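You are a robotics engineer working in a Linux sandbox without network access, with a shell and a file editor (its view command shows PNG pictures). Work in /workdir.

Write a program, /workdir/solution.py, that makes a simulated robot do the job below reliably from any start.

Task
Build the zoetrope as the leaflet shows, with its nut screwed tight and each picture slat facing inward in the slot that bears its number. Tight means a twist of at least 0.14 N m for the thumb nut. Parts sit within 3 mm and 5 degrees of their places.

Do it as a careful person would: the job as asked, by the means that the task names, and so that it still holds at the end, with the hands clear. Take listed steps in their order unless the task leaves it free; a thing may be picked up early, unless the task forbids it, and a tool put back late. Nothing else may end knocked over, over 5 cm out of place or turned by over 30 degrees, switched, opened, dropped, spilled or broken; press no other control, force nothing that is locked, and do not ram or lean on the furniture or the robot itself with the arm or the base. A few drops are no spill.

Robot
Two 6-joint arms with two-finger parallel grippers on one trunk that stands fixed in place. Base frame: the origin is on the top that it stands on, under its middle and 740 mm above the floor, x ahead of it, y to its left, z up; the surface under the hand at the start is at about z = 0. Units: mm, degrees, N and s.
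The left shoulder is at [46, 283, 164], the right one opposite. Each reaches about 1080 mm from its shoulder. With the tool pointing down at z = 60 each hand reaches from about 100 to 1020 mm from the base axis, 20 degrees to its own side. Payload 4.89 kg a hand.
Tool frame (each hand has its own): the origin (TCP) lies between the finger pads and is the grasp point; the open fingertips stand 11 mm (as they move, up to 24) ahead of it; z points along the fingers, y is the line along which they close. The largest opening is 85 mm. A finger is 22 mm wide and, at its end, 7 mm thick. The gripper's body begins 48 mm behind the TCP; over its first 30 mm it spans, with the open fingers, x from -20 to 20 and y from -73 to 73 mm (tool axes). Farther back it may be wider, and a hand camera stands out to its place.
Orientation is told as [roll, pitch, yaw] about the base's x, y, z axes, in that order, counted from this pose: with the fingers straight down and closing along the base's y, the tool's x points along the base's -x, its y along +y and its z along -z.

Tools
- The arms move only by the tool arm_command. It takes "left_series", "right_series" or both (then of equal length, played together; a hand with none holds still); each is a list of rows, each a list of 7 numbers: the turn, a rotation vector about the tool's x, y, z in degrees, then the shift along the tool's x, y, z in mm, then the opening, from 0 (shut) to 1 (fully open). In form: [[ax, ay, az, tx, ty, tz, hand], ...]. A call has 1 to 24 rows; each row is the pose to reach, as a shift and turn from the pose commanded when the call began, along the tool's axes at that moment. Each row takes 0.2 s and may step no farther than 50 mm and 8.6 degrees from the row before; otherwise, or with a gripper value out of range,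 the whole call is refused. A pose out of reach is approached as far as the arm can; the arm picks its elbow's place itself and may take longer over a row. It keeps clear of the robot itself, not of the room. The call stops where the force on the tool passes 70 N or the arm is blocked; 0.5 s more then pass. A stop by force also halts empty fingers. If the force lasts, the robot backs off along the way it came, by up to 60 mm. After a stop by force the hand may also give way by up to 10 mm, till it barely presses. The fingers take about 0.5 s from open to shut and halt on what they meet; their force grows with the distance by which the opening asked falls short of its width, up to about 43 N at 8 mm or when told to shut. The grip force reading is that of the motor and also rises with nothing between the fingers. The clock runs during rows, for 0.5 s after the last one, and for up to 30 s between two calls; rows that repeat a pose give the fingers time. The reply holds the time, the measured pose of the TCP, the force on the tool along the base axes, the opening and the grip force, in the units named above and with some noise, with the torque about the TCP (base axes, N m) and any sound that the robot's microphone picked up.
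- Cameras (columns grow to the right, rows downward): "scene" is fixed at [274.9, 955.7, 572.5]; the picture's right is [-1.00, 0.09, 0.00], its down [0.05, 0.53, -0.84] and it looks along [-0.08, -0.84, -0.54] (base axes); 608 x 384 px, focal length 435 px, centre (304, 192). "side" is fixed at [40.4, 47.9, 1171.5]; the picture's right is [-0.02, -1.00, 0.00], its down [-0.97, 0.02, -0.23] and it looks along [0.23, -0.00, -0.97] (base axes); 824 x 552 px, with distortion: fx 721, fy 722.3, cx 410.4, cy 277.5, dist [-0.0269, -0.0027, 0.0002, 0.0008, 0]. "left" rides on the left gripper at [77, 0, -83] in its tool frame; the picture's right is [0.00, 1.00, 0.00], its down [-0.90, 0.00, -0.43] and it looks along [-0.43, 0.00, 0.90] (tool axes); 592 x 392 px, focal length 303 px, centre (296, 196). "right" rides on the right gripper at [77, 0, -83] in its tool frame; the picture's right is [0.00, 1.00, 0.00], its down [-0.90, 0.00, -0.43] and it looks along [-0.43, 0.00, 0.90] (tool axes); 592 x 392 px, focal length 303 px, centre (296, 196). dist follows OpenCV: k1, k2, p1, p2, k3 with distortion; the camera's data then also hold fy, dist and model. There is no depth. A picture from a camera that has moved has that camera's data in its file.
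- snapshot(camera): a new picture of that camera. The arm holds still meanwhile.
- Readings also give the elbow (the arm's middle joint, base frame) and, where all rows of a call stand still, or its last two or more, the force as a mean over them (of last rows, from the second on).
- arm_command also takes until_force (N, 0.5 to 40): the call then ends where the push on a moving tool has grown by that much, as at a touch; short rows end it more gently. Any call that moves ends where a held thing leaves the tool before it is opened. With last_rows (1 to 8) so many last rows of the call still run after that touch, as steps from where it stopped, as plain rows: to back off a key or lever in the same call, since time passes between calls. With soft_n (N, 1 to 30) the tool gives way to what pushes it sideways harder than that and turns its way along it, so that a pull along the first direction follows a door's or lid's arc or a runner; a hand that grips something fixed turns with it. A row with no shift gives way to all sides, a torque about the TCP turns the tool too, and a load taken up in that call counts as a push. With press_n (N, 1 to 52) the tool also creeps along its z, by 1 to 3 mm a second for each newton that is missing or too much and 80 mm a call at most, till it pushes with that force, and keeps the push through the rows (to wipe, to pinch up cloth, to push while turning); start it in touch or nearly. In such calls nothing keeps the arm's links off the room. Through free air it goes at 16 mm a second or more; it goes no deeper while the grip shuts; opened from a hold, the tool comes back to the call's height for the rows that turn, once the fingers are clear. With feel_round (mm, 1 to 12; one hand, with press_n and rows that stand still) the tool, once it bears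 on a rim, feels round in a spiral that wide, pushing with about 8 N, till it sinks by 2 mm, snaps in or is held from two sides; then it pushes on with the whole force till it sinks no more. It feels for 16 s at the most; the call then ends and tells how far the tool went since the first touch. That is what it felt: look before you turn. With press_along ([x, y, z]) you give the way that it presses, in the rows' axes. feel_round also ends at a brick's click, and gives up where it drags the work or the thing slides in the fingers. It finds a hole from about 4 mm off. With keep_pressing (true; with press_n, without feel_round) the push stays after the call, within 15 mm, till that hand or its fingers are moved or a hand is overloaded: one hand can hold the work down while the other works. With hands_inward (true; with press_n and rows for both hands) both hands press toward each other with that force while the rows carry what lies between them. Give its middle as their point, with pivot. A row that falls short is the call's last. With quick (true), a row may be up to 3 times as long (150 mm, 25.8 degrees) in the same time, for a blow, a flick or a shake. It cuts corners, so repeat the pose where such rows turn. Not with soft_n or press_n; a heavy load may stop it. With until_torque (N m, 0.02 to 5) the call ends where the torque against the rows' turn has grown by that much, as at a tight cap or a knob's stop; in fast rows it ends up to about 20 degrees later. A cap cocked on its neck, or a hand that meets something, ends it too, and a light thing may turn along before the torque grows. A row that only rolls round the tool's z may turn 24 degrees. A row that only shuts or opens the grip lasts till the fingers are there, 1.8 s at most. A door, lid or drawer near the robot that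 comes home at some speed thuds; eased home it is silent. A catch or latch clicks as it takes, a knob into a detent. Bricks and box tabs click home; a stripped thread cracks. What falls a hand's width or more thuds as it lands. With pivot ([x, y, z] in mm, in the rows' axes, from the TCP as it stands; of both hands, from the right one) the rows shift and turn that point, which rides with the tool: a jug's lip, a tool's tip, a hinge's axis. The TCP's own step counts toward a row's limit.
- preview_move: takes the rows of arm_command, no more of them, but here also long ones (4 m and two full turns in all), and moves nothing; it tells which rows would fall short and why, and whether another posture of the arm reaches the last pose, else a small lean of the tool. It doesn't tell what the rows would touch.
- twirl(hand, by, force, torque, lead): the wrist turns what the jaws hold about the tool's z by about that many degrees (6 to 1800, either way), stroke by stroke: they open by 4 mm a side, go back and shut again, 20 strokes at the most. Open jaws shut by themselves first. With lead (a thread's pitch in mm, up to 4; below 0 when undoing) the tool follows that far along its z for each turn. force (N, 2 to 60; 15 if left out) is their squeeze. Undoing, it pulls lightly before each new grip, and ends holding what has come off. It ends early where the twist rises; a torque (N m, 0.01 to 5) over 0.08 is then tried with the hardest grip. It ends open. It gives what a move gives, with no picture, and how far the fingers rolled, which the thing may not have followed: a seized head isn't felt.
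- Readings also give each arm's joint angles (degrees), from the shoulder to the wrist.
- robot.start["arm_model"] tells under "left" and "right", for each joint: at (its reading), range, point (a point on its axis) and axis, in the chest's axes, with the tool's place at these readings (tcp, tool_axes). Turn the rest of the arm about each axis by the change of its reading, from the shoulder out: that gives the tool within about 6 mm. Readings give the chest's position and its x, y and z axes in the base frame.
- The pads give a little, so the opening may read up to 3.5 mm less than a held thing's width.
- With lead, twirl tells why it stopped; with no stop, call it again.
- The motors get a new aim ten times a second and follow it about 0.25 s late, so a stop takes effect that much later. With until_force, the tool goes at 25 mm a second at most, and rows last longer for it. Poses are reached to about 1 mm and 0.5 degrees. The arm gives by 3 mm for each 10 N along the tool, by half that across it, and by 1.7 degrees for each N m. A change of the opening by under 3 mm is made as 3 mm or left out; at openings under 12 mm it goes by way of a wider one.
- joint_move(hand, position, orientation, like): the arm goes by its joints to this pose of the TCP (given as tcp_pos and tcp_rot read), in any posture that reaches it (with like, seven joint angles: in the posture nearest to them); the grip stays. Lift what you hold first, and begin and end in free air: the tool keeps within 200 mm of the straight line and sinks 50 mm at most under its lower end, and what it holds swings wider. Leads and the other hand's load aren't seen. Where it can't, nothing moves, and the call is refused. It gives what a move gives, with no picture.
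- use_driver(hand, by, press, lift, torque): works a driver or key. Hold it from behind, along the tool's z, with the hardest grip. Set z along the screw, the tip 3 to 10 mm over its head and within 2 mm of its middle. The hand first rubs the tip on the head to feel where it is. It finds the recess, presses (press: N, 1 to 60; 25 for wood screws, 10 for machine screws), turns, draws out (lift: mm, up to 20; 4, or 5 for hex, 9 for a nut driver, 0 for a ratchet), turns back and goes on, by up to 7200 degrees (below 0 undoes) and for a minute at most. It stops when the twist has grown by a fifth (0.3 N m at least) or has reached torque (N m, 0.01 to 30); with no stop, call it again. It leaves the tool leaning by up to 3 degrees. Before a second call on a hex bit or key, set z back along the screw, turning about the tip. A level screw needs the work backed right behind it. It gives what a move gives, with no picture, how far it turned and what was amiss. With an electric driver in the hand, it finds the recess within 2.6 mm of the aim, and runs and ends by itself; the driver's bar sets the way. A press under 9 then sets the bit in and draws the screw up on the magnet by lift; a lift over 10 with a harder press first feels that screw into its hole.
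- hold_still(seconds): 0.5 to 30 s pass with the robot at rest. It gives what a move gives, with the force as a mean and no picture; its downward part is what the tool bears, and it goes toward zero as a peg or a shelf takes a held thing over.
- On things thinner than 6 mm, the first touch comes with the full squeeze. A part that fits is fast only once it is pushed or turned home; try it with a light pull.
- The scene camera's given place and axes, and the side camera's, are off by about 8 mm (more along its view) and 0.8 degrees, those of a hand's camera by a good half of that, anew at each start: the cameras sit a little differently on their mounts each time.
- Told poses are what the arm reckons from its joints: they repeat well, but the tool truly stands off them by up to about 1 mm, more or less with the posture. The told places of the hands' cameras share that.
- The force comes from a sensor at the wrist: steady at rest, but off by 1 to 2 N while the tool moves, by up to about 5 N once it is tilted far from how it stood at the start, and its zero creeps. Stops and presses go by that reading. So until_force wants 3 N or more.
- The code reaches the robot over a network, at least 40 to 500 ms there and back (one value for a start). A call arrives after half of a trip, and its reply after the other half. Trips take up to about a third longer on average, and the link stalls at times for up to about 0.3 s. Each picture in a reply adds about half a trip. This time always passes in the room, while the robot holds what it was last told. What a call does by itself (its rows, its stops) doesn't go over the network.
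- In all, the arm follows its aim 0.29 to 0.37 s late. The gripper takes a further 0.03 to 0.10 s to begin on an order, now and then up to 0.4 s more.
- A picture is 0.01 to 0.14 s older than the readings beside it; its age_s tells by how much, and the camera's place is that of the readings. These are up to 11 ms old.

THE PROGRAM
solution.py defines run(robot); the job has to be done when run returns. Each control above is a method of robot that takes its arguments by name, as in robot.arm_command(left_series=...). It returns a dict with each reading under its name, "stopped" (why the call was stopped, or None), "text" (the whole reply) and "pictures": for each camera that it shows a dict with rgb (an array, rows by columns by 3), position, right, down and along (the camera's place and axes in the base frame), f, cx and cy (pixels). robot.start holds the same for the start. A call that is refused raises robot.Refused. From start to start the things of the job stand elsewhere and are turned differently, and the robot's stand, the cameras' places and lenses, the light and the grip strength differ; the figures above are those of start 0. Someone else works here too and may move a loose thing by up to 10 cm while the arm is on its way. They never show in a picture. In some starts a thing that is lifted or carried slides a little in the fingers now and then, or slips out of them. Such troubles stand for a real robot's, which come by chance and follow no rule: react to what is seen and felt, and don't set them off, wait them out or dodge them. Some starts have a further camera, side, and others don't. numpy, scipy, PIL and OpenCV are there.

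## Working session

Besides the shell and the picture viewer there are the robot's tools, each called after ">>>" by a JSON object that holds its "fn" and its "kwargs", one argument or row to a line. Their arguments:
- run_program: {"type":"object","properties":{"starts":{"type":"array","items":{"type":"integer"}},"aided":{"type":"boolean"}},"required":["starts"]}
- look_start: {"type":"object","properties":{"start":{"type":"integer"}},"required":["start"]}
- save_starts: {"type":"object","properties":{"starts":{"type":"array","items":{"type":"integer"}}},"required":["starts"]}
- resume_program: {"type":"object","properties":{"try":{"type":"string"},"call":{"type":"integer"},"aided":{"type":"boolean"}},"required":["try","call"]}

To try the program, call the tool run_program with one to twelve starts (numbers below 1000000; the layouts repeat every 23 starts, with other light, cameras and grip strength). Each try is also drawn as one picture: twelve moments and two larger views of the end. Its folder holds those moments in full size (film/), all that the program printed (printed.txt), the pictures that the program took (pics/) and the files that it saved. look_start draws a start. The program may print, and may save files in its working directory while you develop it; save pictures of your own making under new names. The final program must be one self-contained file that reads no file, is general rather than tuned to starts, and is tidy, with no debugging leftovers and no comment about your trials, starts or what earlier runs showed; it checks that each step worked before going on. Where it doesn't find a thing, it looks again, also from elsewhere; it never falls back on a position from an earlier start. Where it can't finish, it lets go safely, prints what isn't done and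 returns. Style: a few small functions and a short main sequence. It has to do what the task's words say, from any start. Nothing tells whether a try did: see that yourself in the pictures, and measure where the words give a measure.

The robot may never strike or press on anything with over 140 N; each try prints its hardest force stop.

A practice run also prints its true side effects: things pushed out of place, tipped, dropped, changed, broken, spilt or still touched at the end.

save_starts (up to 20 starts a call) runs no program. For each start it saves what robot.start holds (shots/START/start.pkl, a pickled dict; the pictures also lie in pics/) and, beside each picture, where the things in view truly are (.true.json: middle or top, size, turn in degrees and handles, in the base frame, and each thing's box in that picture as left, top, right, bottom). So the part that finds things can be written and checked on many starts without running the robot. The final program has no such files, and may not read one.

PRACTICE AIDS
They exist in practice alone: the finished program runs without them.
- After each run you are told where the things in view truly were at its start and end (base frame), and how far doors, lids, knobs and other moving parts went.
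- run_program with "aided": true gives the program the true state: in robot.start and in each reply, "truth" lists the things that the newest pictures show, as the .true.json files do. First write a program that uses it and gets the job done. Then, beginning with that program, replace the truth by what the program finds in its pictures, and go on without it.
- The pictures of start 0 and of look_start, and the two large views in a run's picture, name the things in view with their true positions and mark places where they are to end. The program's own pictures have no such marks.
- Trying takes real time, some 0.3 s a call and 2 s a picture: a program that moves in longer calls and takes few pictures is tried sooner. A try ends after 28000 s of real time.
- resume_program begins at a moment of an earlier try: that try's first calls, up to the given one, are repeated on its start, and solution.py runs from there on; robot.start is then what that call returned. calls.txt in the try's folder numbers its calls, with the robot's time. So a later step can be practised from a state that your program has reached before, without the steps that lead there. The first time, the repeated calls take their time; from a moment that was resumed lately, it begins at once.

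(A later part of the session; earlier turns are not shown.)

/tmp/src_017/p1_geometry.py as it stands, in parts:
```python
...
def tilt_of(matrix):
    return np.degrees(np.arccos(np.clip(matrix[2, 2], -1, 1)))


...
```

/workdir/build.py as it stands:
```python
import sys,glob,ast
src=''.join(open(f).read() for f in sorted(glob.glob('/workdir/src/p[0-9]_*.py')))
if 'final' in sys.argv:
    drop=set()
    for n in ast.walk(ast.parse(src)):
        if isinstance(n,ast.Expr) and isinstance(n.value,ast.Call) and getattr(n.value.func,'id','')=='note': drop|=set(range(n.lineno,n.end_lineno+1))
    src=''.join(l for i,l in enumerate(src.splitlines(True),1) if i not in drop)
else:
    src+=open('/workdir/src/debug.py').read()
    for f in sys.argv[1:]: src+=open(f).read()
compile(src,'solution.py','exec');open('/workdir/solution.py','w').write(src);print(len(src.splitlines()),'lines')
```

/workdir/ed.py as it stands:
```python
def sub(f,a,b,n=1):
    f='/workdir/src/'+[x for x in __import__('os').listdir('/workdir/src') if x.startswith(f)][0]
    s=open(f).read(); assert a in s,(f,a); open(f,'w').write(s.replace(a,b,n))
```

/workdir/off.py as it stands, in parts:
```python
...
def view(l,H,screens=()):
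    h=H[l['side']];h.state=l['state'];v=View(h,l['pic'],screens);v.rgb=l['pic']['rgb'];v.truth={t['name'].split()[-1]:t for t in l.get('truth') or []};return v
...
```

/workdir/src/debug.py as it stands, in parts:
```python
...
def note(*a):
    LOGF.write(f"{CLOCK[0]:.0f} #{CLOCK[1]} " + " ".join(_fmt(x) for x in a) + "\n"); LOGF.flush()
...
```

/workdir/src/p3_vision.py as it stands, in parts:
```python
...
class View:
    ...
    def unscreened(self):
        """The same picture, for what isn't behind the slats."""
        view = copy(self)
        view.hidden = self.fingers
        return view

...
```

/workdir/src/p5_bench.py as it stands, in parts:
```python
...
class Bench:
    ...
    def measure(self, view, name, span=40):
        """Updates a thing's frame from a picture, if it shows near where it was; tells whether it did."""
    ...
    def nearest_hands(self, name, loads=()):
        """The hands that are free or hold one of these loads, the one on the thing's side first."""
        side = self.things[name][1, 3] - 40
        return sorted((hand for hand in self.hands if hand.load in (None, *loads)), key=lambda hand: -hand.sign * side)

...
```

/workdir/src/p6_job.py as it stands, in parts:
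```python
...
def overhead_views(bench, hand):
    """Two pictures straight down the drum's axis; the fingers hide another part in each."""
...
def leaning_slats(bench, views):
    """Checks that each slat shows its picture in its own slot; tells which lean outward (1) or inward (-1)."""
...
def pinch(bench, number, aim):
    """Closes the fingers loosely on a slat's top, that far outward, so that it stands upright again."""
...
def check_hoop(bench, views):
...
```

```bash
cd /workdir; grep -E 'pinch|leaning' runs/022_start29/log.txt | sed 's/dict_keys//' | awk '{$1="";$2="";print}' | paste -s -d'|' | sed 's/| *leaning/\nleaning/g; s/  pinch//g'; grep -E 'hoop' runs/022_start29/log.txt | cut -c1-170;  grep -E '#[0-9]+ slat ' runs/022_start29/log.txt | tail -12 | awk '{print $4,$9,$11}' | paste -s
```

```text
  leaning ([1, 2, 3, 4, 6, 7, 8, 11, 12]) [-1.00 1.00 1.00 1.00 -1.00 -1.00 1.00 1.00 1.00]| 1 0.50 4.00 -0.06| 2 -0.50 4.00 -0.20| 3 -0.50 4.00 0.26| 4 -0.50 4.00 0.09| 6 0.50 4.00 -0.33| 7 0.50 4.00 -0.87| 8 -0.50 4.00 0.42| 11 -0.50 4.00 0.06| 12 -0.50 4.00 -0.19
leaning ([1, 2, 4, 7, 8, 11, 12]) [-1.00 1.00 1.00 -1.00 1.00 1.00 1.00]| 1 1.00 4.00 -0.29| 2 -1.00 4.00 -0.14| 4 -1.00 4.00 0.08| 7 1.00 4.00 -0.49| 8 -1.00 4.00 -0.17| 11 -1.00 4.00 -0.11| 12 -1.00 4.00 -0.24
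leaning ([1, 8, 9]) [-1.00 -1.00 1.00]| 1 1.50 4.00 0.03| 8 -0.50 4.00 -0.27| 9 -0.50 4.00 -0.31
leaning ([1, 4, 8]) [1.00 1.00 -1.00]| 1 1.00 4.00 -0.31| 4 -1.50 4.00 0.02| 8 0.00 4.00 -0.63
leaning ([1, 8, 12]) [1.00 -1.00 -1.00]| 1 0.50 4.00 -0.37| 8 0.50 4.00 0.63| 12 -0.50 4.00 -0.67
leaning ([12]) [-1.00]
leaning ([12]) [-1.00]
leaning ([]) []
1130 #221 chose take the hoop right [315.0 -262.1 25.5 0.00 0.00 0.00] cost 0.45 room 38.9
1134 #224 measure hoop right <[317.3 -341.9 0.00 0.00 0.00 0.00]> support 0.79 moved 8.95
1134 #226 chose take the hoop right [294.4 -256.5 25.5 15.0 0.00 0.00] cost 0.43 room 31.9
1136 #229 measure hoop right <[317.1 -342.2 0.00 0.00 0.00 0.00]> support 0.71 moved 0.27
1143 #233 closed hoop 16.0 39.9
1143 #234 truth-in-hand!! hoop [0.26 -0.34 -3.00] tilt 2 0.42 at [294.8 -256.9 26.1] gap 16.0
1144 #235 truth-in-hand!! hoop [0.81 -0.09 -2.30] tilt 2 0.42 at [294.4 -257.0 80.8] gap 16.0
1144 #236 truth-in-hand!! hoop [0.81 -0.09 -2.30] tilt 2 0.42 at [294.4 -257.0 80.8] gap 16.0
1144 #237 chose put the hoop on right [273.3 150.6 175.6 15.0 0.00 0.00] cost 2.12 room 126.1
1149 #238 truth-in-hand!! hoop [0.93 0.06 -2.86] tilt 1 0.28 at [273.7 150.8 211.0] gap 16.0
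1149 #239 truth-in-hand!! hoop [-0.04 -0.20 -2.87] tilt 1 0.28 at [273.7 150.8 211.0] gap 16.0
1149 #239 grip hoop <[0.65 -88.5 26.6 -165.0 0.00 180.0]> seen <[1.10 -88.9 25.5 -165.0 -0.18 178.9]> 0.52
1150 #240 truth-in-hand!! hoop [0.11 0.15 -2.14] tilt 0 0.15 at [274.1 150.6 197.8] gap 16.0
1155 #242 truth-in-hand hoop [0.32 -0.63 -1.76] tilt 0 0.15 at [274.1 150.4 176.2] gap 16.0
1155 #242 grip hoop <[1.10 -88.9 25.5 -165.0 -0.18 178.9]> seen <[1.36 -88.9 24.6 -165.0 -0.47 178.3]> 0.52
1155 #242 hoop <[295.9 64.7 150.2 0.00 0.22 -0.72]> <[296.0 65.0 149.0 0.00 0.00 0.00]>
1164 #250 hoop seen <[296.5 64.8 149.0 0.00 0.00 0.00]> <[296.0 65.0 149.0 0.00 0.00 0.00]> 0.76
1180 #258 hoop seen <[296.1 64.4 149.0 0.00 0.00 0.00]> <[295.9 64.9 149.0 0.00 0.00 0.00]> 0.80
1206 #273 hoop seen <[296.5 64.4 149.0 0.00 0.00 0.00]> <[295.8 64.7 149.0 0.00 0.00 0.00]> 0.85
1 0.09 0.66	2 0.01 0.49	3 0.06 0.57	4 -1.20 0.48	5 0.37 0.34	6 0.43 0.36	7 -0.02 0.38	8 -1.85 0.41	9 0.02 0.62	10 -0.11 0.77	11 0.02 0.75	12 1.16 0.77
```

```bash
cd /workdir; export OMP_NUM_THREADS=1; python3 - <<'E'
from ed import sub
sub('p6','''def leaning_slats(bench, views):
    """Checks that each slat shows its picture in its own slot; tells which lean outward (1) or inward (-1)."""
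    bench.measure(views[0], "drum", 9)
    views, leaning = [view.unscreened() for view in views], {}''','''def slat_leans(bench, views):
    """Checks that each slat shows its picture in its own slot; tells by how many degrees each leans outward."""
    bench.measure(views[0], "drum", 9)
    views, leans = [view.unscreened() for view in views], {}''')
sub('p6','''        if tilt_of(found) > 2.3:
            leaning[number] = np.sign((inv(slat) @ found)[0, 2])
    return leaning''','''        leans[number] = np.degrees((inv(slat) @ found)[0, 2])
    note("leans", list(leans.values()))
    return leans''')
sub('p6','''        leaning = leaning_slats(bench, overhead_views(bench, bench.nearest_hands("drum")[0]))
        note("leaning", leaning.keys(), list(leaning.values()))
        if not leaning or done > 4 and max(leaning.values()) < 0:
            return
        for number, way in leaning.items():
            aims[number] -= .5 * way
            pinch(bench, number, aims[number])''','''        leans = slat_leans(bench, overhead_views(bench, bench.nearest_hands("drum")[0]))
        leaning = [number for number, lean in leans.items() if abs(lean) > 2.3]
        if max(leans.values()) < 2.3 and len(leaning) <= done // 2:
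            return
        for number in leaning:
            aims[number] -= .5 * np.sign(leans[number])
            pinch(bench, number, aims[number])''')
sub('p6','''    for _ in range(5):
        views = overhead_views(bench, bench.nearest_hands("drum")[0])
        leaning = leaning_slats(bench, views)
        note("leaning", leaning.keys(), list(leaning.values()))
        check_hoop(bench, views)
''','''    for limit in (1.5, 1.5, 2, 2.5, 3):
        views = overhead_views(bench, bench.nearest_hands("drum")[0])
        leaning = [number for number, lean in slat_leans(bench, views).items() if lean < -limit]
        check_hoop(bench, views)
''')
sub('p6','''        note("slat", number, inv(slat) @ found, support)
''','''        note("slat", number, support) if support < .3 else 0
''')
E
sed -i 's/note("slat", number, support) if support < .3 else 0/note("slat", number, support)/' src/p6_job.py; python3 build.py
```

```text
1224 lines
```

>>> {"fn": "run_program", "kwargs": {
  "starts": [46,47,48,49,50,51,52,53,54,32,56,57],
  "aided": true
}}

```text
start 46: the program ran to its end; ended at 1103 s after 652 calls; force stops 0; side effects: none; picture: runs/023_start46/film.png
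truly, at the start (base frame, mm): zoetrope foot middle [294.0, 30.0, 50.0], turned -105.0 degrees; steel collar middle [145.0, 112.0, 7.0], turned -75.0 degrees; slotted drum middle [313.0, 429.0, 13.0], turned -96.0 degrees; picture slat middle [265.0, -96.0, 53.0], turned -90.0 degrees; picture slat middle [170.0, 216.0, 53.0], turned -90.0 degrees; picture slat middle [360.0, 216.0, 53.0], turned -90.0 degrees; picture slat middle [170.0, -96.0, 53.0], turned -90.0 degrees; picture slat middle [265.0, 216.0, 53.0], turned -90.0 degrees; picture slat middle [360.0, -96.0, 53.0], turned -90.0 degrees; picture slat middle [170.0, 280.0, 53.0], turned -90.0 degrees; picture slat middle [265.0, -160.0, 53.0], turned -90.0 degrees; picture slat middle [360.0, -160.0, 53.0], turned -90.0 degrees; picture slat middle [265.0, 280.0, 53.0], turned -90.0 degrees; picture slat middle [170.0, -160.0, 53.0], turned -90.0 degrees; picture slat middle [360.0, 280.0, 53.0], turned -90.0 degrees; red hoop middle [286.0, -341.0, 10.0], turned -62.0 degrees
truly, at the end (base frame, mm): zoetrope foot middle [294.0, 29.0, 50.0], turned -105.0 degrees; steel collar middle [294.0, 29.0, 57.0], turned -70.0 degrees; slotted drum middle [294.0, 29.0, 77.0], turned -105.0 degrees; picture slat middle [378.0, 7.0, 118.0], turned -105.0 degrees; picture slat middle [355.0, -31.0, 118.0], turned -135.0 degrees; picture slat middle [317.0, -54.0, 118.0], turned -165.0 degrees; picture slat middle [273.0, -53.0, 118.0], turned 165.0 degrees; picture slat middle [234.0, -32.0, 118.0], turned 135.0 degrees; picture slat middle [211.0, 6.0, 118.0], turned 105.0 degrees; picture slat middle [210.0, 51.0, 118.0], turned 75.0 degrees; picture slat middle [233.0, 90.0, 118.0], turned 45.0 degrees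; picture slat middle [272.0, 112.0, 118.0], turned 15.0 degrees; picture slat middle [316.0, 112.0, 118.0], turned -15.0 degrees; picture slat middle [354.0, 90.0, 118.0], turned -45.0 degrees; picture slat middle [377.0, 52.0, 118.0], turned -75.0 degrees; red hoop middle [294.0, 28.0, 159.0], turned -67.0 degrees

start 47: the program ran to its end; ended at 1105 s after 618 calls; force stops 0; side effects: none; picture: runs/023_start47/film.png
truly, at the start (base frame, mm): zoetrope foot middle [293.0, 63.0, 50.0], turned -102.0 degrees; steel collar middle [106.0, 98.0, 7.0], turned -120.0 degrees; slotted drum middle [257.0, 464.0, 13.0], turned -120.0 degrees; picture slat middle [265.0, -96.0, 53.0], turned -90.0 degrees; picture slat middle [170.0, 216.0, 53.0], turned -90.0 degrees; picture slat middle [360.0, 216.0, 53.0], turned -90.0 degrees; picture slat middle [170.0, -96.0, 53.0], turned -90.0 degrees; picture slat middle [265.0, 216.0, 53.0], turned -90.0 degrees; picture slat middle [360.0, -96.0, 53.0], turned -90.0 degrees; picture slat middle [170.0, 280.0, 53.0], turned -90.0 degrees; picture slat middle [265.0, -160.0, 53.0], turned -90.0 degrees; picture slat middle [360.0, -160.0, 53.0], turned -90.0 degrees; picture slat middle [265.0, 280.0, 53.0], turned -90.0 degrees; picture slat middle [170.0, -160.0, 53.0], turned -90.0 degrees; picture slat middle [360.0, 280.0, 53.0], turned -90.0 degrees; red hoop middle [266.0, -344.0, 10.0], turned -92.0 degrees
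truly, at the end (base frame, mm): zoetrope foot middle [293.0, 60.0, 50.0], turned -101.0 degrees; steel collar middle [293.0, 60.0, 57.0], turned -119.0 degrees; slotted drum middle [294.0, 60.0, 77.0], turned -119.0 degrees; picture slat middle [369.0, 19.0, 118.0], turned -119.0 degrees; picture slat middle [339.0, -13.0, 118.0], turned -149.0 degrees; picture slat middle [295.0, -26.0, 118.0], turned -179.0 degrees; picture slat middle [253.0, -15.0, 118.0], turned 151.0 degrees; picture slat middle [221.0, 16.0, 118.0], turned 121.0 degrees; picture slat middle [208.0, 58.0, 118.0], turned 91.0 degrees; picture slat middle [218.0, 102.0, 118.0], turned 62.0 degrees; picture slat middle [249.0, 134.0, 118.0], turned 31.0 degrees; picture slat middle [292.0, 146.0, 118.0], turned 1.0 degrees; picture slat middle [336.0, 136.0, 118.0], turned -29.0 degrees; picture slat middle [368.0, 105.0, 118.0], turned -59.0 degrees; picture slat middle [380.0, 62.0, 118.0], turned -89.0 degrees; red hoop middle [295.0, 61.0, 159.0], turned -92.0 degrees

start 48: the program ran to its end; ended at 973 s after 571 calls; force stops 0; side effects: none; picture: runs/023_start48/film.png
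truly, at the start (base frame, mm): zoetrope foot middle [358.0, 108.0, 50.0], turned -90.0 degrees; steel collar middle [205.0, 120.0, 7.0], turned -103.0 degrees; slotted drum middle [275.0, 488.0, 13.0], turned -104.0 degrees; picture slat middle [315.0, -46.0, 53.0], turned -90.0 degrees; picture slat middle [220.0, 266.0, 53.0], turned -90.0 degrees; picture slat middle [410.0, 266.0, 53.0], turned -90.0 degrees; picture slat middle [220.0, -46.0, 53.0], turned -90.0 degrees; picture slat middle [315.0, 266.0, 53.0], turned -90.0 degrees; picture slat middle [410.0, -46.0, 53.0], turned -90.0 degrees; picture slat middle [220.0, 330.0, 53.0], turned -90.0 degrees; picture slat middle [315.0, -110.0, 53.0], turned -90.0 degrees; picture slat middle [410.0, -110.0, 53.0], turned -90.0 degrees; picture slat middle [315.0, 330.0, 53.0], turned -90.0 degrees; picture slat middle [220.0, -110.0, 53.0], turned -90.0 degrees; picture slat middle [410.0, 330.0, 53.0], turned -90.0 degrees; red hoop middle [231.0, -279.0, 10.0], turned -88.0 degrees
truly, at the end (base frame, mm): zoetrope foot middle [358.0, 108.0, 50.0], turned -90.0 degrees; steel collar middle [358.0, 108.0, 57.0], turned -103.0 degrees; slotted drum middle [358.0, 108.0, 77.0], turned -106.0 degrees; picture slat middle [440.0, 85.0, 118.0], turned -106.0 degrees; picture slat middle [417.0, 47.0, 118.0], turned -136.0 degrees; picture slat middle [379.0, 25.0, 118.0], turned -166.0 degrees; picture slat middle [335.0, 25.0, 118.0], turned 164.0 degrees; picture slat middle [297.0, 48.0, 118.0], turned 134.0 degrees; picture slat middle [275.0, 87.0, 118.0], turned 104.0 degrees; picture slat middle [275.0, 131.0, 118.0], turned 74.0 degrees; picture slat middle [299.0, 169.0, 118.0], turned 44.0 degrees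; picture slat middle [337.0, 192.0, 118.0], turned 14.0 degrees; picture slat middle [381.0, 190.0, 118.0], turned -16.0 degrees; picture slat middle [420.0, 168.0, 118.0], turned -46.0 degrees; picture slat middle [441.0, 129.0, 118.0], turned -76.0 degrees; red hoop middle [358.0, 107.0, 159.0], turned -87.0 degrees
the slat slipped out of the fingers

start 49: the program ran to its end; ended at 917 s after 538 calls; force stops 0; side effects: none; picture: runs/023_start49/film.png
truly, at the start (base frame, mm): zoetrope foot middle [322.0, 113.0, 50.0], turned -85.0 degrees; steel collar middle [191.0, 178.0, 7.0], turned -70.0 degrees; slotted drum middle [275.0, 469.0, 13.0], turned -88.0 degrees; picture slat middle [315.0, -46.0, 53.0], turned -90.0 degrees; picture slat middle [220.0, 266.0, 53.0], turned -90.0 degrees; picture slat middle [410.0, 266.0, 53.0], turned -90.0 degrees; picture slat middle [220.0, -46.0, 53.0], turned -90.0 degrees; picture slat middle [315.0, 266.0, 53.0], turned -90.0 degrees; picture slat middle [410.0, -46.0, 53.0], turned -90.0 degrees; picture slat middle [220.0, 330.0, 53.0], turned -90.0 degrees; picture slat middle [315.0, -110.0, 53.0], turned -90.0 degrees; picture slat middle [410.0, -110.0, 53.0], turned -90.0 degrees; picture slat middle [315.0, 330.0, 53.0], turned -90.0 degrees; picture slat middle [220.0, -110.0, 53.0], turned -90.0 degrees; picture slat middle [410.0, 330.0, 53.0], turned -90.0 degrees; red hoop middle [203.0, -257.0, 10.0], turned -89.0 degrees
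truly, at the end (base frame, mm): zoetrope foot middle [322.0, 112.0, 50.0], turned -85.0 degrees; steel collar middle [321.0, 111.0, 57.0], turned -70.0 degrees; slotted drum middle [322.0, 112.0, 77.0], turned -88.0 degrees; picture slat middle [407.0, 114.0, 118.0], turned -88.0 degrees; picture slat middle [398.0, 71.0, 118.0], turned -118.0 degrees; picture slat middle [367.0, 39.0, 118.0], turned -148.0 degrees; picture slat middle [325.0, 26.0, 118.0], turned -179.0 degrees; picture slat middle [281.0, 35.0, 118.0], turned 152.0 degrees; picture slat middle [249.0, 66.0, 118.0], turned 122.0 degrees; picture slat middle [236.0, 109.0, 118.0], turned 92.0 degrees; picture slat middle [246.0, 152.0, 118.0], turned 62.0 degrees; picture slat middle [277.0, 184.0, 118.0], turned 32.0 degrees; picture slat middle [319.0, 196.0, 118.0], turned 2.0 degrees; picture slat middle [362.0, 186.0, 118.0], turned -28.0 degrees; picture slat middle [394.0, 156.0, 118.0], turned -58.0 degrees; red hoop middle [320.0, 107.0, 159.0], turned -90.0 degrees
the hoop doesn't sit on the slats
the hoop doesn't sit on the slats
the hoop doesn't sit on the slats
the hoop doesn't sit on the slats
the hoop doesn't sit on the slats
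Stopped because the hoop doesn't sit on the slats. Not done: standing the slats upright

start 50: the program ran to its end; ended at 1178 s after 610 calls; force stops 0; side effects: none; picture: runs/023_start50/film.png
truly, at the start (base frame, mm): zoetrope foot middle [342.0, 132.0, 50.0], turned -81.0 degrees; steel collar middle [164.0, 91.0, 7.0], turned -91.0 degrees; slotted drum middle [258.0, 490.0, 13.0], turned -96.0 degrees; picture slat middle [315.0, -46.0, 53.0], turned -90.0 degrees; picture slat middle [220.0, 266.0, 53.0], turned -90.0 degrees; picture slat middle [410.0, 266.0, 53.0], turned -90.0 degrees; picture slat middle [220.0, -46.0, 53.0], turned -90.0 degrees; picture slat middle [315.0, 266.0, 53.0], turned -90.0 degrees; picture slat middle [410.0, -46.0, 53.0], turned -90.0 degrees; picture slat middle [220.0, 330.0, 53.0], turned -90.0 degrees; picture slat middle [315.0, -110.0, 53.0], turned -90.0 degrees; picture slat middle [410.0, -110.0, 53.0], turned -90.0 degrees; picture slat middle [315.0, 330.0, 53.0], turned -90.0 degrees; picture slat middle [220.0, -110.0, 53.0], turned -90.0 degrees; picture slat middle [410.0, 330.0, 53.0], turned -90.0 degrees; red hoop middle [353.0, -303.0, 10.0], turned -102.0 degrees
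truly, at the end (base frame, mm): zoetrope foot middle [342.0, 131.0, 50.0], turned -81.0 degrees; steel collar middle [342.0, 131.0, 57.0], turned -92.0 degrees; slotted drum middle [342.0, 131.0, 77.0], turned -106.0 degrees; picture slat middle [424.0, 108.0, 118.0], turned -106.0 degrees; picture slat middle [402.0, 69.0, 118.0], turned -136.0 degrees; picture slat middle [362.0, 48.0, 118.0], turned -166.0 degrees; picture slat middle [318.0, 49.0, 118.0], turned 164.0 degrees; picture slat middle [280.0, 72.0, 118.0], turned 134.0 degrees; picture slat middle [259.0, 111.0, 118.0], turned 104.0 degrees; picture slat middle [259.0, 155.0, 118.0], turned 74.0 degrees; picture slat middle [282.0, 193.0, 118.0], turned 44.0 degrees; picture slat middle [320.0, 215.0, 118.0], turned 14.0 degrees; picture slat middle [366.0, 214.0, 118.0], turned -16.0 degrees; picture slat middle [403.0, 191.0, 118.0], turned -46.0 degrees; picture slat middle [425.0, 152.0, 118.0], turned -76.0 degrees; red hoop middle [342.0, 131.0, 159.0], turned -102.0 degrees
the slat slipped out of the fingers

start 51: the program ran to its end; ended at 1671 s after 998 calls; force stops 0; side effects: none; picture: runs/023_start51/film.png
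truly, at the start (base frame, mm): zoetrope foot middle [331.0, 78.0, 50.0], turned -99.0 degrees; steel collar middle [140.0, 112.0, 7.0], turned -86.0 degrees; slotted drum middle [421.0, 515.0, 13.0], turned -94.0 degrees; picture slat middle [315.0, -46.0, 53.0], turned -90.0 degrees; picture slat middle [220.0, 266.0, 53.0], turned -90.0 degrees; picture slat middle [410.0, 266.0, 53.0], turned -90.0 degrees; picture slat middle [220.0, -46.0, 53.0], turned -90.0 degrees; picture slat middle [315.0, 266.0, 53.0], turned -90.0 degrees; picture slat middle [410.0, -46.0, 53.0], turned -90.0 degrees; picture slat middle [220.0, 330.0, 53.0], turned -90.0 degrees; picture slat middle [315.0, -110.0, 53.0], turned -90.0 degrees; picture slat middle [410.0, -110.0, 53.0], turned -90.0 degrees; picture slat middle [315.0, 330.0, 53.0], turned -90.0 degrees; picture slat middle [220.0, -110.0, 53.0], turned -90.0 degrees; picture slat middle [410.0, 330.0, 53.0], turned -90.0 degrees; red hoop middle [237.0, -264.0, 10.0], turned -101.0 degrees
truly, at the end (base frame, mm): zoetrope foot middle [331.0, 78.0, 50.0], turned -99.0 degrees; steel collar middle [331.0, 78.0, 57.0], turned -88.0 degrees; slotted drum middle [331.0, 78.0, 77.0], turned -90.0 degrees; picture slat middle [417.0, 77.0, 118.0], turned -90.0 degrees; picture slat middle [406.0, 34.0, 118.0], turned -120.0 degrees; picture slat middle [374.0, 3.0, 118.0], turned -150.0 degrees; picture slat middle [331.0, -9.0, 118.0], turned 180.0 degrees; picture slat middle [288.0, 4.0, 118.0], turned 150.0 degrees; picture slat middle [256.0, 35.0, 118.0], turned 120.0 degrees; picture slat middle [245.0, 78.0, 118.0], turned 90.0 degrees; picture slat middle [258.0, 121.0, 118.0], turned 60.0 degrees; picture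 slat middle [289.0, 151.0, 118.0], turned 30.0 degrees; picture slat middle [332.0, 162.0, 118.0], turned 0.0 degrees; picture slat middle [374.0, 150.0, 118.0], turned -30.0 degrees; picture slat middle [405.0, 120.0, 118.0], turned -60.0 degrees; red hoop middle [331.0, 73.0, 159.0], turned -130.0 degrees
the fingers met something on their way to the slat
the hoop doesn't go over the slats
the hoop doesn't sit on the slats
the hoop doesn't sit on the slats
the hoop doesn't sit on the slats
the hoop doesn't sit on the slats
the hoop doesn't sit on the slats
Stopped because the hoop doesn't sit on the slats. Not done: standing the slats upright

start 52: the program ran to its end; ended at 1013 s after 635 calls; force stops 0; side effects: none; picture: runs/023_start52/film.png
truly, at the start (base frame, mm): zoetrope foot middle [296.0, 66.0, 50.0], turned -72.0 degrees; steel collar middle [128.0, 89.0, 7.0], turned -79.0 degrees; slotted drum middle [276.0, 429.0, 13.0], turned -94.0 degrees; picture slat middle [265.0, -96.0, 53.0], turned -90.0 degrees; picture slat middle [170.0, 216.0, 53.0], turned -90.0 degrees; picture slat middle [360.0, 216.0, 53.0], turned -90.0 degrees; picture slat middle [170.0, -96.0, 53.0], turned -90.0 degrees; picture slat middle [265.0, 216.0, 53.0], turned -90.0 degrees; picture slat middle [360.0, -96.0, 53.0], turned -90.0 degrees; picture slat middle [170.0, 280.0, 53.0], turned -90.0 degrees; picture slat middle [265.0, -160.0, 53.0], turned -90.0 degrees; picture slat middle [360.0, -160.0, 53.0], turned -90.0 degrees; picture slat middle [265.0, 280.0, 53.0], turned -90.0 degrees; picture slat middle [170.0, -160.0, 53.0], turned -90.0 degrees; picture slat middle [360.0, 280.0, 53.0], turned -90.0 degrees; red hoop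 middle [317.0, -342.0, 10.0], turned -125.0 degrees
truly, at the end (base frame, mm): zoetrope foot middle [296.0, 65.0, 50.0], turned -72.0 degrees; steel collar middle [295.0, 65.0, 57.0], turned -67.0 degrees; slotted drum middle [296.0, 65.0, 77.0], turned -87.0 degrees; picture slat middle [382.0, 69.0, 118.0], turned -87.0 degrees; picture slat middle [373.0, 26.0, 118.0], turned -117.0 degrees; picture slat middle [342.0, -6.0, 118.0], turned -147.0 degrees; picture slat middle [300.0, -20.0, 118.0], turned -177.0 degrees; picture slat middle [257.0, -11.0, 118.0], turned 152.0 degrees; picture slat middle [224.0, 18.0, 118.0], turned 123.0 degrees; picture slat middle [210.0, 60.0, 118.0], turned 92.0 degrees; picture slat middle [219.0, 104.0, 118.0], turned 63.0 degrees; picture slat middle [249.0, 137.0, 118.0], turned 33.0 degrees; picture slat middle [291.0, 151.0, 118.0], turned 3.0 degrees; picture slat middle [335.0, 141.0, 118.0], turned -27.0 degrees; picture slat middle [368.0, 112.0, 118.0], turned -57.0 degrees; red hoop middle [295.0, 67.0, 159.0], turned -126.0 degrees
the fingers missed the collar

start 53: the program ran to its end; ended at 1111 s after 692 calls; force stops 0; side effects: none; picture: runs/023_start53/film.png
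truly, at the start (base frame, mm): zoetrope foot middle [337.0, 130.0, 50.0], turned -104.0 degrees; steel collar middle [165.0, 145.0, 7.0], turned -56.0 degrees; slotted drum middle [260.0, 462.0, 13.0], turned -90.0 degrees; picture slat middle [315.0, -46.0, 53.0], turned -90.0 degrees; picture slat middle [220.0, 266.0, 53.0], turned -90.0 degrees; picture slat middle [410.0, 266.0, 53.0], turned -90.0 degrees; picture slat middle [220.0, -46.0, 53.0], turned -90.0 degrees; picture slat middle [315.0, 266.0, 53.0], turned -90.0 degrees; picture slat middle [410.0, -46.0, 53.0], turned -90.0 degrees; picture slat middle [220.0, 330.0, 53.0], turned -90.0 degrees; picture slat middle [315.0, -110.0, 53.0], turned -90.0 degrees; picture slat middle [410.0, -110.0, 53.0], turned -90.0 degrees; picture slat middle [315.0, 330.0, 53.0], turned -90.0 degrees; picture slat middle [220.0, -110.0, 53.0], turned -90.0 degrees; picture slat middle [410.0, 330.0, 53.0], turned -90.0 degrees; red hoop middle [373.0, -289.0, 10.0], turned -125.0 degrees
truly, at the end (base frame, mm): zoetrope foot middle [336.0, 130.0, 50.0], turned -104.0 degrees; slotted drum middle [336.0, 129.0, 77.0], turned -90.0 degrees; picture slat middle [422.0, 129.0, 118.0], turned -90.0 degrees; picture slat middle [411.0, 85.0, 118.0], turned -120.0 degrees; picture slat middle [379.0, 55.0, 118.0], turned -150.0 degrees; picture slat middle [336.0, 44.0, 118.0], turned 180.0 degrees; picture slat middle [293.0, 55.0, 118.0], turned 149.0 degrees; picture slat middle [263.0, 87.0, 118.0], turned 120.0 degrees; picture slat middle [252.0, 129.0, 118.0], turned 90.0 degrees; picture slat middle [264.0, 172.0, 118.0], turned 60.0 degrees; picture slat middle [294.0, 203.0, 118.0], turned 30.0 degrees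; picture slat middle [336.0, 213.0, 118.0], turned 0.0 degrees; picture slat middle [380.0, 204.0, 118.0], turned -30.0 degrees; picture slat middle [412.0, 173.0, 118.0], turned -60.0 degrees; red hoop middle [341.0, 128.0, 159.0], turned -125.0 degrees; thumb nut middle [336.0, 130.0, 100.0], turned 34.0 degrees
the slat slipped out of the fingers
the hoop doesn't sit on the slats
the hoop doesn't sit on the slats
the hoop doesn't sit on the slats
the hoop doesn't sit on the slats
the hoop doesn't sit on the slats
Stopped because the hoop doesn't sit on the slats. Not done: standing the slats upright

start 54: the program ran to its end; ended at 1008 s after 581 calls; force stops 0; side effects: none; picture: runs/023_start54/film.png
truly, at the start (base frame, mm): zoetrope foot middle [354.0, 140.0, 50.0], turned -103.0 degrees; steel collar middle [183.0, 82.0, 7.0], turned -92.0 degrees; slotted drum middle [275.0, 514.0, 13.0], turned -106.0 degrees; picture slat middle [315.0, -46.0, 53.0], turned -90.0 degrees; picture slat middle [220.0, 266.0, 53.0], turned -90.0 degrees; picture slat middle [410.0, 266.0, 53.0], turned -90.0 degrees; picture slat middle [220.0, -46.0, 53.0], turned -90.0 degrees; picture slat middle [315.0, 266.0, 53.0], turned -90.0 degrees; picture slat middle [410.0, -46.0, 53.0], turned -90.0 degrees; picture slat middle [220.0, 330.0, 53.0], turned -90.0 degrees; picture slat middle [315.0, -110.0, 53.0], turned -90.0 degrees; picture slat middle [410.0, -110.0, 53.0], turned -90.0 degrees; picture slat middle [315.0, 330.0, 53.0], turned -90.0 degrees; picture slat middle [220.0, -110.0, 53.0], turned -90.0 degrees; picture slat middle [410.0, 330.0, 53.0], turned -90.0 degrees; red hoop middle [318.0, -291.0, 10.0], turned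 -101.0 degrees
truly, at the end (base frame, mm): zoetrope foot middle [353.0, 139.0, 50.0], turned -103.0 degrees; slotted drum middle [354.0, 139.0, 77.0], turned -94.0 degrees; picture slat middle [436.0, 132.0, 117.0], turned -94.0 degrees; picture slat middle [428.0, 89.0, 117.0], turned -124.0 degrees; picture slat middle [393.0, 59.0, 117.0], turned -154.0 degrees; picture slat middle [348.0, 56.0, 117.0], turned 176.0 degrees; picture slat middle [304.0, 65.0, 117.0], turned 146.0 degrees; picture slat middle [279.0, 102.0, 117.0], turned 116.0 degrees; picture slat middle [271.0, 144.0, 117.0], turned 86.0 degrees; picture slat middle [255.0, 214.0, 12.0], turned -107.0 degrees; picture slat middle [316.0, 215.0, 118.0], turned 25.0 degrees; picture slat middle [360.0, 227.0, 117.0], turned -4.0 degrees; picture slat middle [403.0, 212.0, 117.0], turned -34.0 degrees; picture slat middle [434.0, 177.0, 117.0], turned -64.0 degrees; red hoop middle [318.0, -291.0, 10.0], turned -101.0 degrees; thumb nut middle [353.0, 139.0, 100.0], turned -14.0 degrees
the slat won't go into its place
the slat won't go into its place
the slat won't go into its place
slat 8 doesn't show in its slot
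slat 8 doesn't show in its slot
slat 8 doesn't show in its slot
slat 8 doesn't show in its slot
slat 8 doesn't show in its slot
Stopped because slat 8 doesn't show in its slot. Not done: the hoop, standing the slats upright

start 32: the program ran to its end; ended at 1248 s after 764 calls; force stops 0; side effects: none; picture: runs/023_start32/film.png
truly, at the start (base frame, mm): zoetrope foot middle [306.0, 37.0, 50.0], turned -110.0 degrees; steel collar middle [132.0, 89.0, 7.0], turned -62.0 degrees; slotted drum middle [287.0, 459.0, 13.0], turned -110.0 degrees; picture slat middle [265.0, -96.0, 53.0], turned -90.0 degrees; picture slat middle [170.0, 216.0, 53.0], turned -90.0 degrees; picture slat middle [360.0, 216.0, 53.0], turned -90.0 degrees; picture slat middle [170.0, -96.0, 53.0], turned -90.0 degrees; picture slat middle [265.0, 216.0, 53.0], turned -90.0 degrees; picture slat middle [360.0, -96.0, 53.0], turned -90.0 degrees; picture slat middle [170.0, 280.0, 53.0], turned -90.0 degrees; picture slat middle [265.0, -160.0, 53.0], turned -90.0 degrees; picture slat middle [360.0, -160.0, 53.0], turned -90.0 degrees; picture slat middle [265.0, 280.0, 53.0], turned -90.0 degrees; picture slat middle [170.0, -160.0, 53.0], turned -90.0 degrees; picture slat middle [360.0, 280.0, 53.0], turned -90.0 degrees; red hoop middle [276.0, -360.0, 10.0], turned -113.0 degrees
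truly, at the end (base frame, mm): zoetrope foot middle [306.0, 36.0, 50.0], turned -110.0 degrees; steel collar middle [306.0, 35.0, 57.0], turned -60.0 degrees; slotted drum middle [306.0, 35.0, 77.0], turned -103.0 degrees; picture slat middle [390.0, 17.0, 118.0], turned -103.0 degrees; picture slat middle [369.0, -23.0, 118.0], turned -133.0 degrees; picture slat middle [331.0, -47.0, 118.0], turned -163.0 degrees; picture slat middle [287.0, -49.0, 118.0], turned 168.0 degrees; picture slat middle [248.0, -27.0, 118.0], turned 137.0 degrees; picture slat middle [223.0, 9.0, 118.0], turned 107.0 degrees; picture slat middle [222.0, 54.0, 118.0], turned 77.0 degrees; picture slat middle [242.0, 94.0, 118.0], turned 47.0 degrees; picture slat middle [280.0, 117.0, 118.0], turned 17.0 degrees; picture slat middle [325.0, 119.0, 118.0], turned -13.0 degrees; picture slat middle [364.0, 99.0, 118.0], turned -43.0 degrees; picture slat middle [388.0, 61.0, 118.0], turned -72.0 degrees; red hoop middle [307.0, 35.0, 159.0], turned -113.0 degrees
the hoop doesn't go over the slats

start 56: the program ran to its end; ended at 1325 s after 802 calls; force stops 0; side effects: none; picture: runs/023_start56/film.png
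truly, at the start (base frame, mm): zoetrope foot middle [338.0, 120.0, 50.0], turned -103.0 degrees; steel collar middle [185.0, 156.0, 7.0], turned -115.0 degrees; slotted drum middle [242.0, 505.0, 13.0], turned -98.0 degrees; picture slat middle [315.0, -46.0, 53.0], turned -90.0 degrees; picture slat middle [220.0, 266.0, 53.0], turned -90.0 degrees; picture slat middle [410.0, 266.0, 53.0], turned -90.0 degrees; picture slat middle [220.0, -46.0, 53.0], turned -90.0 degrees; picture slat middle [315.0, 266.0, 53.0], turned -90.0 degrees; picture slat middle [410.0, -46.0, 53.0], turned -90.0 degrees; picture slat middle [220.0, 330.0, 53.0], turned -90.0 degrees; picture slat middle [315.0, -110.0, 53.0], turned -90.0 degrees; picture slat middle [410.0, -110.0, 53.0], turned -90.0 degrees; picture slat middle [315.0, 330.0, 53.0], turned -90.0 degrees; picture slat middle [220.0, -110.0, 53.0], turned -90.0 degrees; picture slat middle [410.0, 330.0, 53.0], turned -90.0 degrees; red hoop middle [348.0, -289.0, 10.0], turned -94.0 degrees
truly, at the end (base frame, mm): zoetrope foot middle [338.0, 119.0, 50.0], turned -103.0 degrees; steel collar middle [338.0, 119.0, 57.0], turned -116.0 degrees; slotted drum middle [338.0, 119.0, 77.0], turned -87.0 degrees; picture slat middle [424.0, 124.0, 118.0], turned -87.0 degrees; picture slat middle [414.0, 80.0, 118.0], turned -117.0 degrees; picture slat middle [385.0, 47.0, 118.0], turned -147.0 degrees; picture slat middle [343.0, 33.0, 118.0], turned -177.0 degrees; picture slat middle [299.0, 42.0, 118.0], turned 153.0 degrees; picture slat middle [266.0, 71.0, 118.0], turned 124.0 degrees; picture slat middle [252.0, 114.0, 118.0], turned 94.0 degrees; picture slat middle [261.0, 158.0, 118.0], turned 63.0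 degrees; picture slat middle [291.0, 190.0, 118.0], turned 33.0 degrees; picture slat middle [332.0, 205.0, 118.0], turned 4.0 degrees; picture slat middle [376.0, 196.0, 118.0], turned -27.0 degrees; picture slat middle [409.0, 166.0, 118.0], turned -57.0 degrees; red hoop middle [338.0, 119.0, 159.0], turned -112.0 degrees
the slat slipped out of the fingers
the hoop doesn't go over the slats

start 57: the program ran to its end; ended at 1493 s after 902 calls; force stops 0; side effects: none; picture: runs/023_start57/film.png
truly, at the start (base frame, mm): zoetrope foot middle [362.0, 127.0, 50.0], turned -114.0 degrees; steel collar middle [166.0, 101.0, 7.0], turned -119.0 degrees; slotted drum middle [363.0, 516.0, 13.0], turned -78.0 degrees; picture slat middle [315.0, -46.0, 53.0], turned -90.0 degrees; picture slat middle [220.0, 266.0, 53.0], turned -90.0 degrees; picture slat middle [410.0, 266.0, 53.0], turned -90.0 degrees; picture slat middle [220.0, -46.0, 53.0], turned -90.0 degrees; picture slat middle [315.0, 266.0, 53.0], turned -90.0 degrees; picture slat middle [410.0, -46.0, 53.0], turned -90.0 degrees; picture slat middle [220.0, 330.0, 53.0], turned -90.0 degrees; picture slat middle [315.0, -110.0, 53.0], turned -90.0 degrees; picture slat middle [410.0, -110.0, 53.0], turned -90.0 degrees; picture slat middle [315.0, 330.0, 53.0], turned -90.0 degrees; picture slat middle [220.0, -110.0, 53.0], turned -90.0 degrees; picture slat middle [410.0, 330.0, 53.0], turned -90.0 degrees; red hoop middle [234.0, -305.0, 10.0], turned -98.0 degrees
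truly, at the end (base frame, mm): zoetrope foot middle [362.0, 126.0, 50.0], turned -114.0 degrees; steel collar middle [362.0, 126.0, 57.0], turned -119.0 degrees; slotted drum middle [362.0, 126.0, 77.0], turned -75.0 degrees; picture slat middle [445.0, 149.0, 118.0], turned -75.0 degrees; picture slat middle [445.0, 104.0, 118.0], turned -105.0 degrees; picture slat middle [423.0, 65.0, 118.0], turned -135.0 degrees; picture slat middle [384.0, 43.0, 118.0], turned -165.0 degrees; picture slat middle [340.0, 44.0, 118.0], turned 165.0 degrees; picture slat middle [301.0, 65.0, 118.0], turned 135.0 degrees; picture slat middle [279.0, 103.0, 118.0], turned 105.0 degrees; picture slat middle [278.0, 148.0, 118.0], turned 75.0 degrees; picture slat middle [302.0, 186.0, 118.0], turned 45.0 degrees; picture slat middle [339.0, 208.0, 118.0], turned 15.0 degrees; picture slat middle [384.0, 209.0, 118.0], turned -15.0 degrees; picture slat middle [422.0, 187.0, 118.0], turned -45.0 degrees; red hoop middle [362.0, 126.0, 159.0], turned -97.0 degrees
```

```bash
cd /workdir; for s in 49 51 53; do echo == $s; grep -E '#[0-9]+ (hoop|leans|TROUBLE|STEP stand|STEP the hoop|chose reach)' runs/023_start$s/log.txt | awk '!(/hoop seen|TROUBLE the hoop doesn.t sit|leans/ && n>14){print; if(/STEP stand/)f=1; if(f)n++}' | sed 's/ 0.00 0.00 0.00//g' | cut -c1-150 | tail -n 24 | head -n 16; done
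```

```text
== 49
717 #382 STEP the hoop
732 #390 leans [-3.69 0.43 4.35 0.30 -3.70 -3.57 -0.05 0.57 1.24 4.26 4.26 -0.31]
801 #438 leans [0.45 0.21 0.01 0.35 -3.66 0.85 0.22 0.18 0.21 -0.26 -0.05 -0.29]
818 #451 leans [0.47 0.35 0.13 0.39 1.87 0.68 0.27 0.20 0.22 -0.14 -0.03 -0.28]
843 #475 hoop <[321.9 110.9 148.0 0.00 -0.06 0.32]> <[322.2 110.9 149.0]>
851 #483 hoop seen <[322.0 110.1 149.0]> <[322.2 110.9 149.0]> 0.85
851 #483 STEP standing the slats upright
863 #490 leans [0.59 0.60 0.68 0.77 -2.29 0.64 -0.07 -0.03 -0.81 -0.83 -0.48 -0.18]
863 #490 hoop seen <[322.0 110.3 149.0]> <[321.8 111.7 149.0]> 0.67
863 #491 chose reach slat 5 left [297.6 66.6 166.5 61.8 25.0 0.00] cost 13.9 room 9.26
885 #503 leans [-0.36 0.03 -0.11 0.20 1.24 0.57 0.20 0.13 -1.26 -2.21 -2.46 -1.81]
885 #503 hoop seen <[320.3 107.2 149.0]> <[322.1 111.7 149.0]> 0.57
885 #505 TROUBLE the hoop doesn't sit on the slats None [0 0]
892 #511 leans [-0.25 0.22 0.15 0.36 1.16 0.59 0.10 0.08 -1.34 -2.27 -2.36 -1.73]
892 #511 hoop seen <[320.4 107.2 149.0]> <[321.9 111.6 149.0]> 0.65
892 #513 TROUBLE the hoop doesn't sit on the slats None [0 0]
== 51
1320 #771 TROUBLE the hoop doesn't go over the slats None [0 0]
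1335 #779 leans [-0.04 -4.16 -3.81 4.21 0.16 -3.65 0.51 2.33 -3.65 2.06 0.28 -0.25]
1413 #827 leans [-0.12 -4.00 1.88 2.27 0.16 0.60 0.37 4.38 -3.79 1.93 0.19 -0.27]
1457 #854 leans [-0.05 -4.06 -3.70 2.50 0.26 0.71 0.48 4.47 1.34 1.95 0.22 -0.24]
1512 #888 leans [0.02 -3.96 0.36 -3.82 0.08 0.60 0.38 -3.69 0.45 2.02 0.28 -0.20]
1557 #915 leans [-0.06 1.49 0.16 4.12 0.08 0.68 0.50 1.35 0.58 2.14 0.26 -0.26]
1575 #928 leans [-0.08 1.47 0.47 -3.78 0.14 0.63 0.41 1.03 0.31 1.96 0.18 -0.28]
1589 #935 hoop <[330.5 76.8 149.9 -30.1 -0.10 -0.13]> <[331.2 77.5 149.0 -30.0 0.00 0.00]>
1598 #943 hoop seen <[330.6 76.8 149.0]> <[331.2 77.5 149.0]> 0.84
1598 #943 STEP standing the slats upright
1611 #950 leans [-0.12 0.01 0.10 -3.85 0.39 0.60 0.37 0.28 0.46 -0.33 -0.07 -0.27]
1611 #950 hoop seen <[330.9 77.0 149.0]> <[331.4 78.3 149.0]> 0.81
1611 #951 chose reach slat 4 left [331.0 27.1 166.5 -90.4 -25.0 0.00] cost 11.0 room 9.70
1634 #963 leans [-0.07 -0.07 0.36 0.51 0.05 0.61 0.41 -0.66 -1.63 -2.13 -2.21 -1.28]
1634 #963 hoop seen <[331.1 73.8 149.0]> <[331.3 78.2 149.0]> 0.77
1634 #965 TROUBLE the hoop doesn't sit on the slats None [0 0]
== 53
715 #405 STEP the hoop
730 #413 leans [4.09 4.35 -3.89 -0.24 -4.07 -3.89 4.06 -4.01 0.40 0.25 4.02 -4.10]
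827 #482 leans [-1.78 -4.12 -3.92 -0.02 1.86 0.66 11.2 -3.89 -0.24 0.14 3.96 0.03]
886 #523 leans [-1.73 -3.98 -3.75 0.14 1.96 0.59 -1.34 0.83 -0.27 0.09 -4.17 1.30]
922 #550 leans [-1.75 5.75 3.74 -0.50 1.45 0.39 -1.35 0.48 0.02 0.42 0.83 1.37]
949 #570 leans [-1.74 -4.09 4.02 -0.15 1.74 0.54 -1.29 0.43 -0.10 0.25 0.66 1.37]
976 #590 leans [-1.77 -4.28 0.02 -0.31 1.63 0.51 -1.23 0.56 0.01 0.31 -0.04 1.33]
998 #608 hoop <[336.0 129.0 149.9 -0.10 0.12 -0.40]> <[335.8 128.6 149.0]>
1006 #616 hoop seen <[336.2 128.6 149.0]> <[335.8 128.6 149.0]> 0.70
1006 #616 STEP standing the slats upright
1017 #623 leans [-1.80 -4.15 -0.26 0.20 -3.86 0.60 -1.20 0.41 -0.16 0.24 0.18 -4.17]
1017 #623 hoop seen <[336.4 128.8 149.0]> <[336.3 129.5 149.0]> 0.74
1017 #624 chose reach slat 1 left [387.4 129.4 166.5 -0.08 -25.0 0.00] cost 12.8 room 8.43
1032 #631 chose reach slat 2 left [380.5 103.9 166.5 -30.1 -25.0 0.00] cost 9.69 room 8.82
1044 #638 chose reach slat 5 left [310.6 85.2 166.5 59.9 25.0 0.00] cost 11.5 room 9.95
1059 #645 chose reach slat 12 left [380.6 155.0 166.5 29.9 -25.0 -0.00] cost 16.1 room 8.06
```

```bash
cd /workdir; grep -n -A400 'STEP slat 8' runs/023_start54/log.txt | grep -B400 -m1 'STEP slat 9' | grep -E 'closed|lower|TROUBLE|pic|measure|truth-in-hand' | cut -c1-130 | awk '/truth/{k++; if(k>5 && k%12) next} {print}' | head -70
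```

```text
290-733 #368 measure 8 right <[313.1 -110.1 5.00 0.03 0.00 0.00]> support 0.77 moved 0.18
292-742 #372 closed 8 3.90 21.1
293-742 #373 truth-in-hand 8 [-0.18 -0.13 -0.49] tilt 1 0.41 at [313.6 -110.2 92.2] gap 3.90
294-742 #373 pic closed
295-743 #375 truth-in-hand 8 [0.12 -0.10 -0.09] tilt 0 0.10 at [312.9 -109.9 147.6] gap 3.90
296-743 #375 pic lifted
297-750 #378 truth-in-hand 8 [-0.12 0.07 0.21] tilt 0 0.32 at [294.8 200.2 194.9] gap 3.90
298-750 #378 measure drum right <[351.5 138.5 64.0 -15.8 0.00 0.00]> support 0.96 moved 2.94
300-754 #380 lower 8 [0 0] short 13.5
302-757 #383 lower 8 [1.50 0] short 12.1
303-761 #386 truth-in-hand!! 8 [-0.40 0.71 0.60] tilt 2 0.36 at [292.0 199.7 169.3] gap 3.90
305-761 #386 lower 8 [-1.50 0] short 12.1
306-762 #387 truth-in-hand!! 8 [-0.96 1.15 0.20] tilt 2 0.36 at [292.1 199.4 174.9] gap 3.90
310-764 #389 lower 8 [0 0] short 11.7
315-768 #392 lower 8 [0 2] short 11.7
318-771 #395 lower 8 [0 -2] short 12.0
319-774 #397 truth-in-hand!! 8 [-1.31 0.52 -0.19] tilt 2 0.30 at [289.4 199.4 174.5] gap 3.90
322-775 #398 lower 8 [1.50 2] short 12.3
327-778 #401 lower 8 [-1.50 2] short 11.5
332-782 #404 lower 8 [1.50 -2] short 12.8
336-786 #407 lower 8 [-1.50 -2] short 10.3
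339-787 #410 truth-in-hand!! 8 [-1.53 0.16 0.21] tilt 3 0.10 at [294.9 200.2 174.9] gap 3.90
340-787 #410 TROUBLE the slat won't go into its place None [0 0]
345-792 #413 measure drum right <[351.9 138.2 64.0 -14.4 0.00 0.00]> support 0.97 moved 0.43
349-796 #415 lower 8 [0 0] short 11.5
354-799 #418 lower 8 [1.50 0] short 12.8
359-803 #421 lower 8 [-1.50 0] short 12.7
360-804 #422 truth-in-hand!! 8 [-0.97 0.56 -0.50] tilt 3 0.10 at [291.2 197.0 175.2] gap 3.90
364-806 #424 lower 8 [0 0] short 11.5
369-810 #427 lower 8 [0 2] short 11.1
374-813 #430 lower 8 [0 -2] short 10.8
379-817 #433 lower 8 [1.50 2] short 12.7
380-818 #434 truth-in-hand!! 8 [-1.89 0.68 -0.20] tilt 4 0.20 at [287.9 197.7 175.5] gap 3.90
384-820 #436 lower 8 [-1.50 2] short 12.9
389-824 #439 lower 8 [1.50 -2] short 12.8
394-827 #442 lower 8 [-1.50 -2] short 13.0
398-828 #445 TROUBLE the slat won't go into its place None [0 0]
399-832 #446 truth-in-hand!! 8 [-2.03 0.54 -0.60] tilt 4 0.14 at [293.0 198.7 215.1] gap 3.90
403-834 #448 measure drum right <[352.2 138.4 64.0 -13.0 0.00 0.00]> support 0.99 moved 0.43
407-837 #450 lower 8 [0 0] short 10.5
412-841 #453 lower 8 [1.50 0] short 10.3
417-844 #456 lower 8 [-1.50 0] short 10.2
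419-846 #458 truth-in-hand!! 8 [-2.25 0.07 -0.89] tilt 5 0.10 at [289.5 197.7 173.8] gap 3.90
422-848 #459 lower 8 [0 0] short 10.0
427-852 #462 lower 8 [0 2] short 9.81
432-855 #465 lower 8 [0 -2] short 9.01
437-859 #468 lower 8 [1.50 2] short 9.11
439-861 #470 truth-in-hand!! 8 [-2.17 0.34 -1.61] tilt 7 0.40 at [289.0 194.6 174.1] gap 3.90
442-862 #471 lower 8 [-1.50 2] short 12.7
447-866 #474 lower 8 [1.50 -2] short 12.7
452-869 #477 lower 8 [-1.50 -2] short 12.9
456-870 #480 TROUBLE the slat won't go into its place None [0 0]
459-876 #482 truth-in-hand!! 8 [-2.81 0.30 -1.70] tilt 8 0.30 at [289.8 197.1 196.0] gap 3.90
461-876 #483 measure drum right <[352.0 138.7 64.0 -9.61 0.00 0.00]> support 0.97 moved 0.34
465-880 #485 lower 8 [0 0] short 9.51
470-883 #488 lower 8 [1.50 0] short 12.8
475-887 #491 lower 8 [-1.50 0] short 12.8
478-890 #494 truth-in-hand!! 8 [-2.99 0.57 -1.80] tilt 8 0.30 at [285.6 194.5 169.9] gap 3.90
480-890 #494 lower 8 [0 0] short 12.7
485-894 #497 lower 8 [0 2] short 9.51
492-899 #501 lower 8 [0 -2] short 7.61
497-902 #504 lower 8 [1.50 2] short 12.4
499-905 #506 truth-in-hand!! 8 [-3.89 0.05 -1.89] tilt 11 0.00 at [285.4 191.0 173.8] gap 3.90
504-908 #508 lower 8 [-1.50 2] short 6.91
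```

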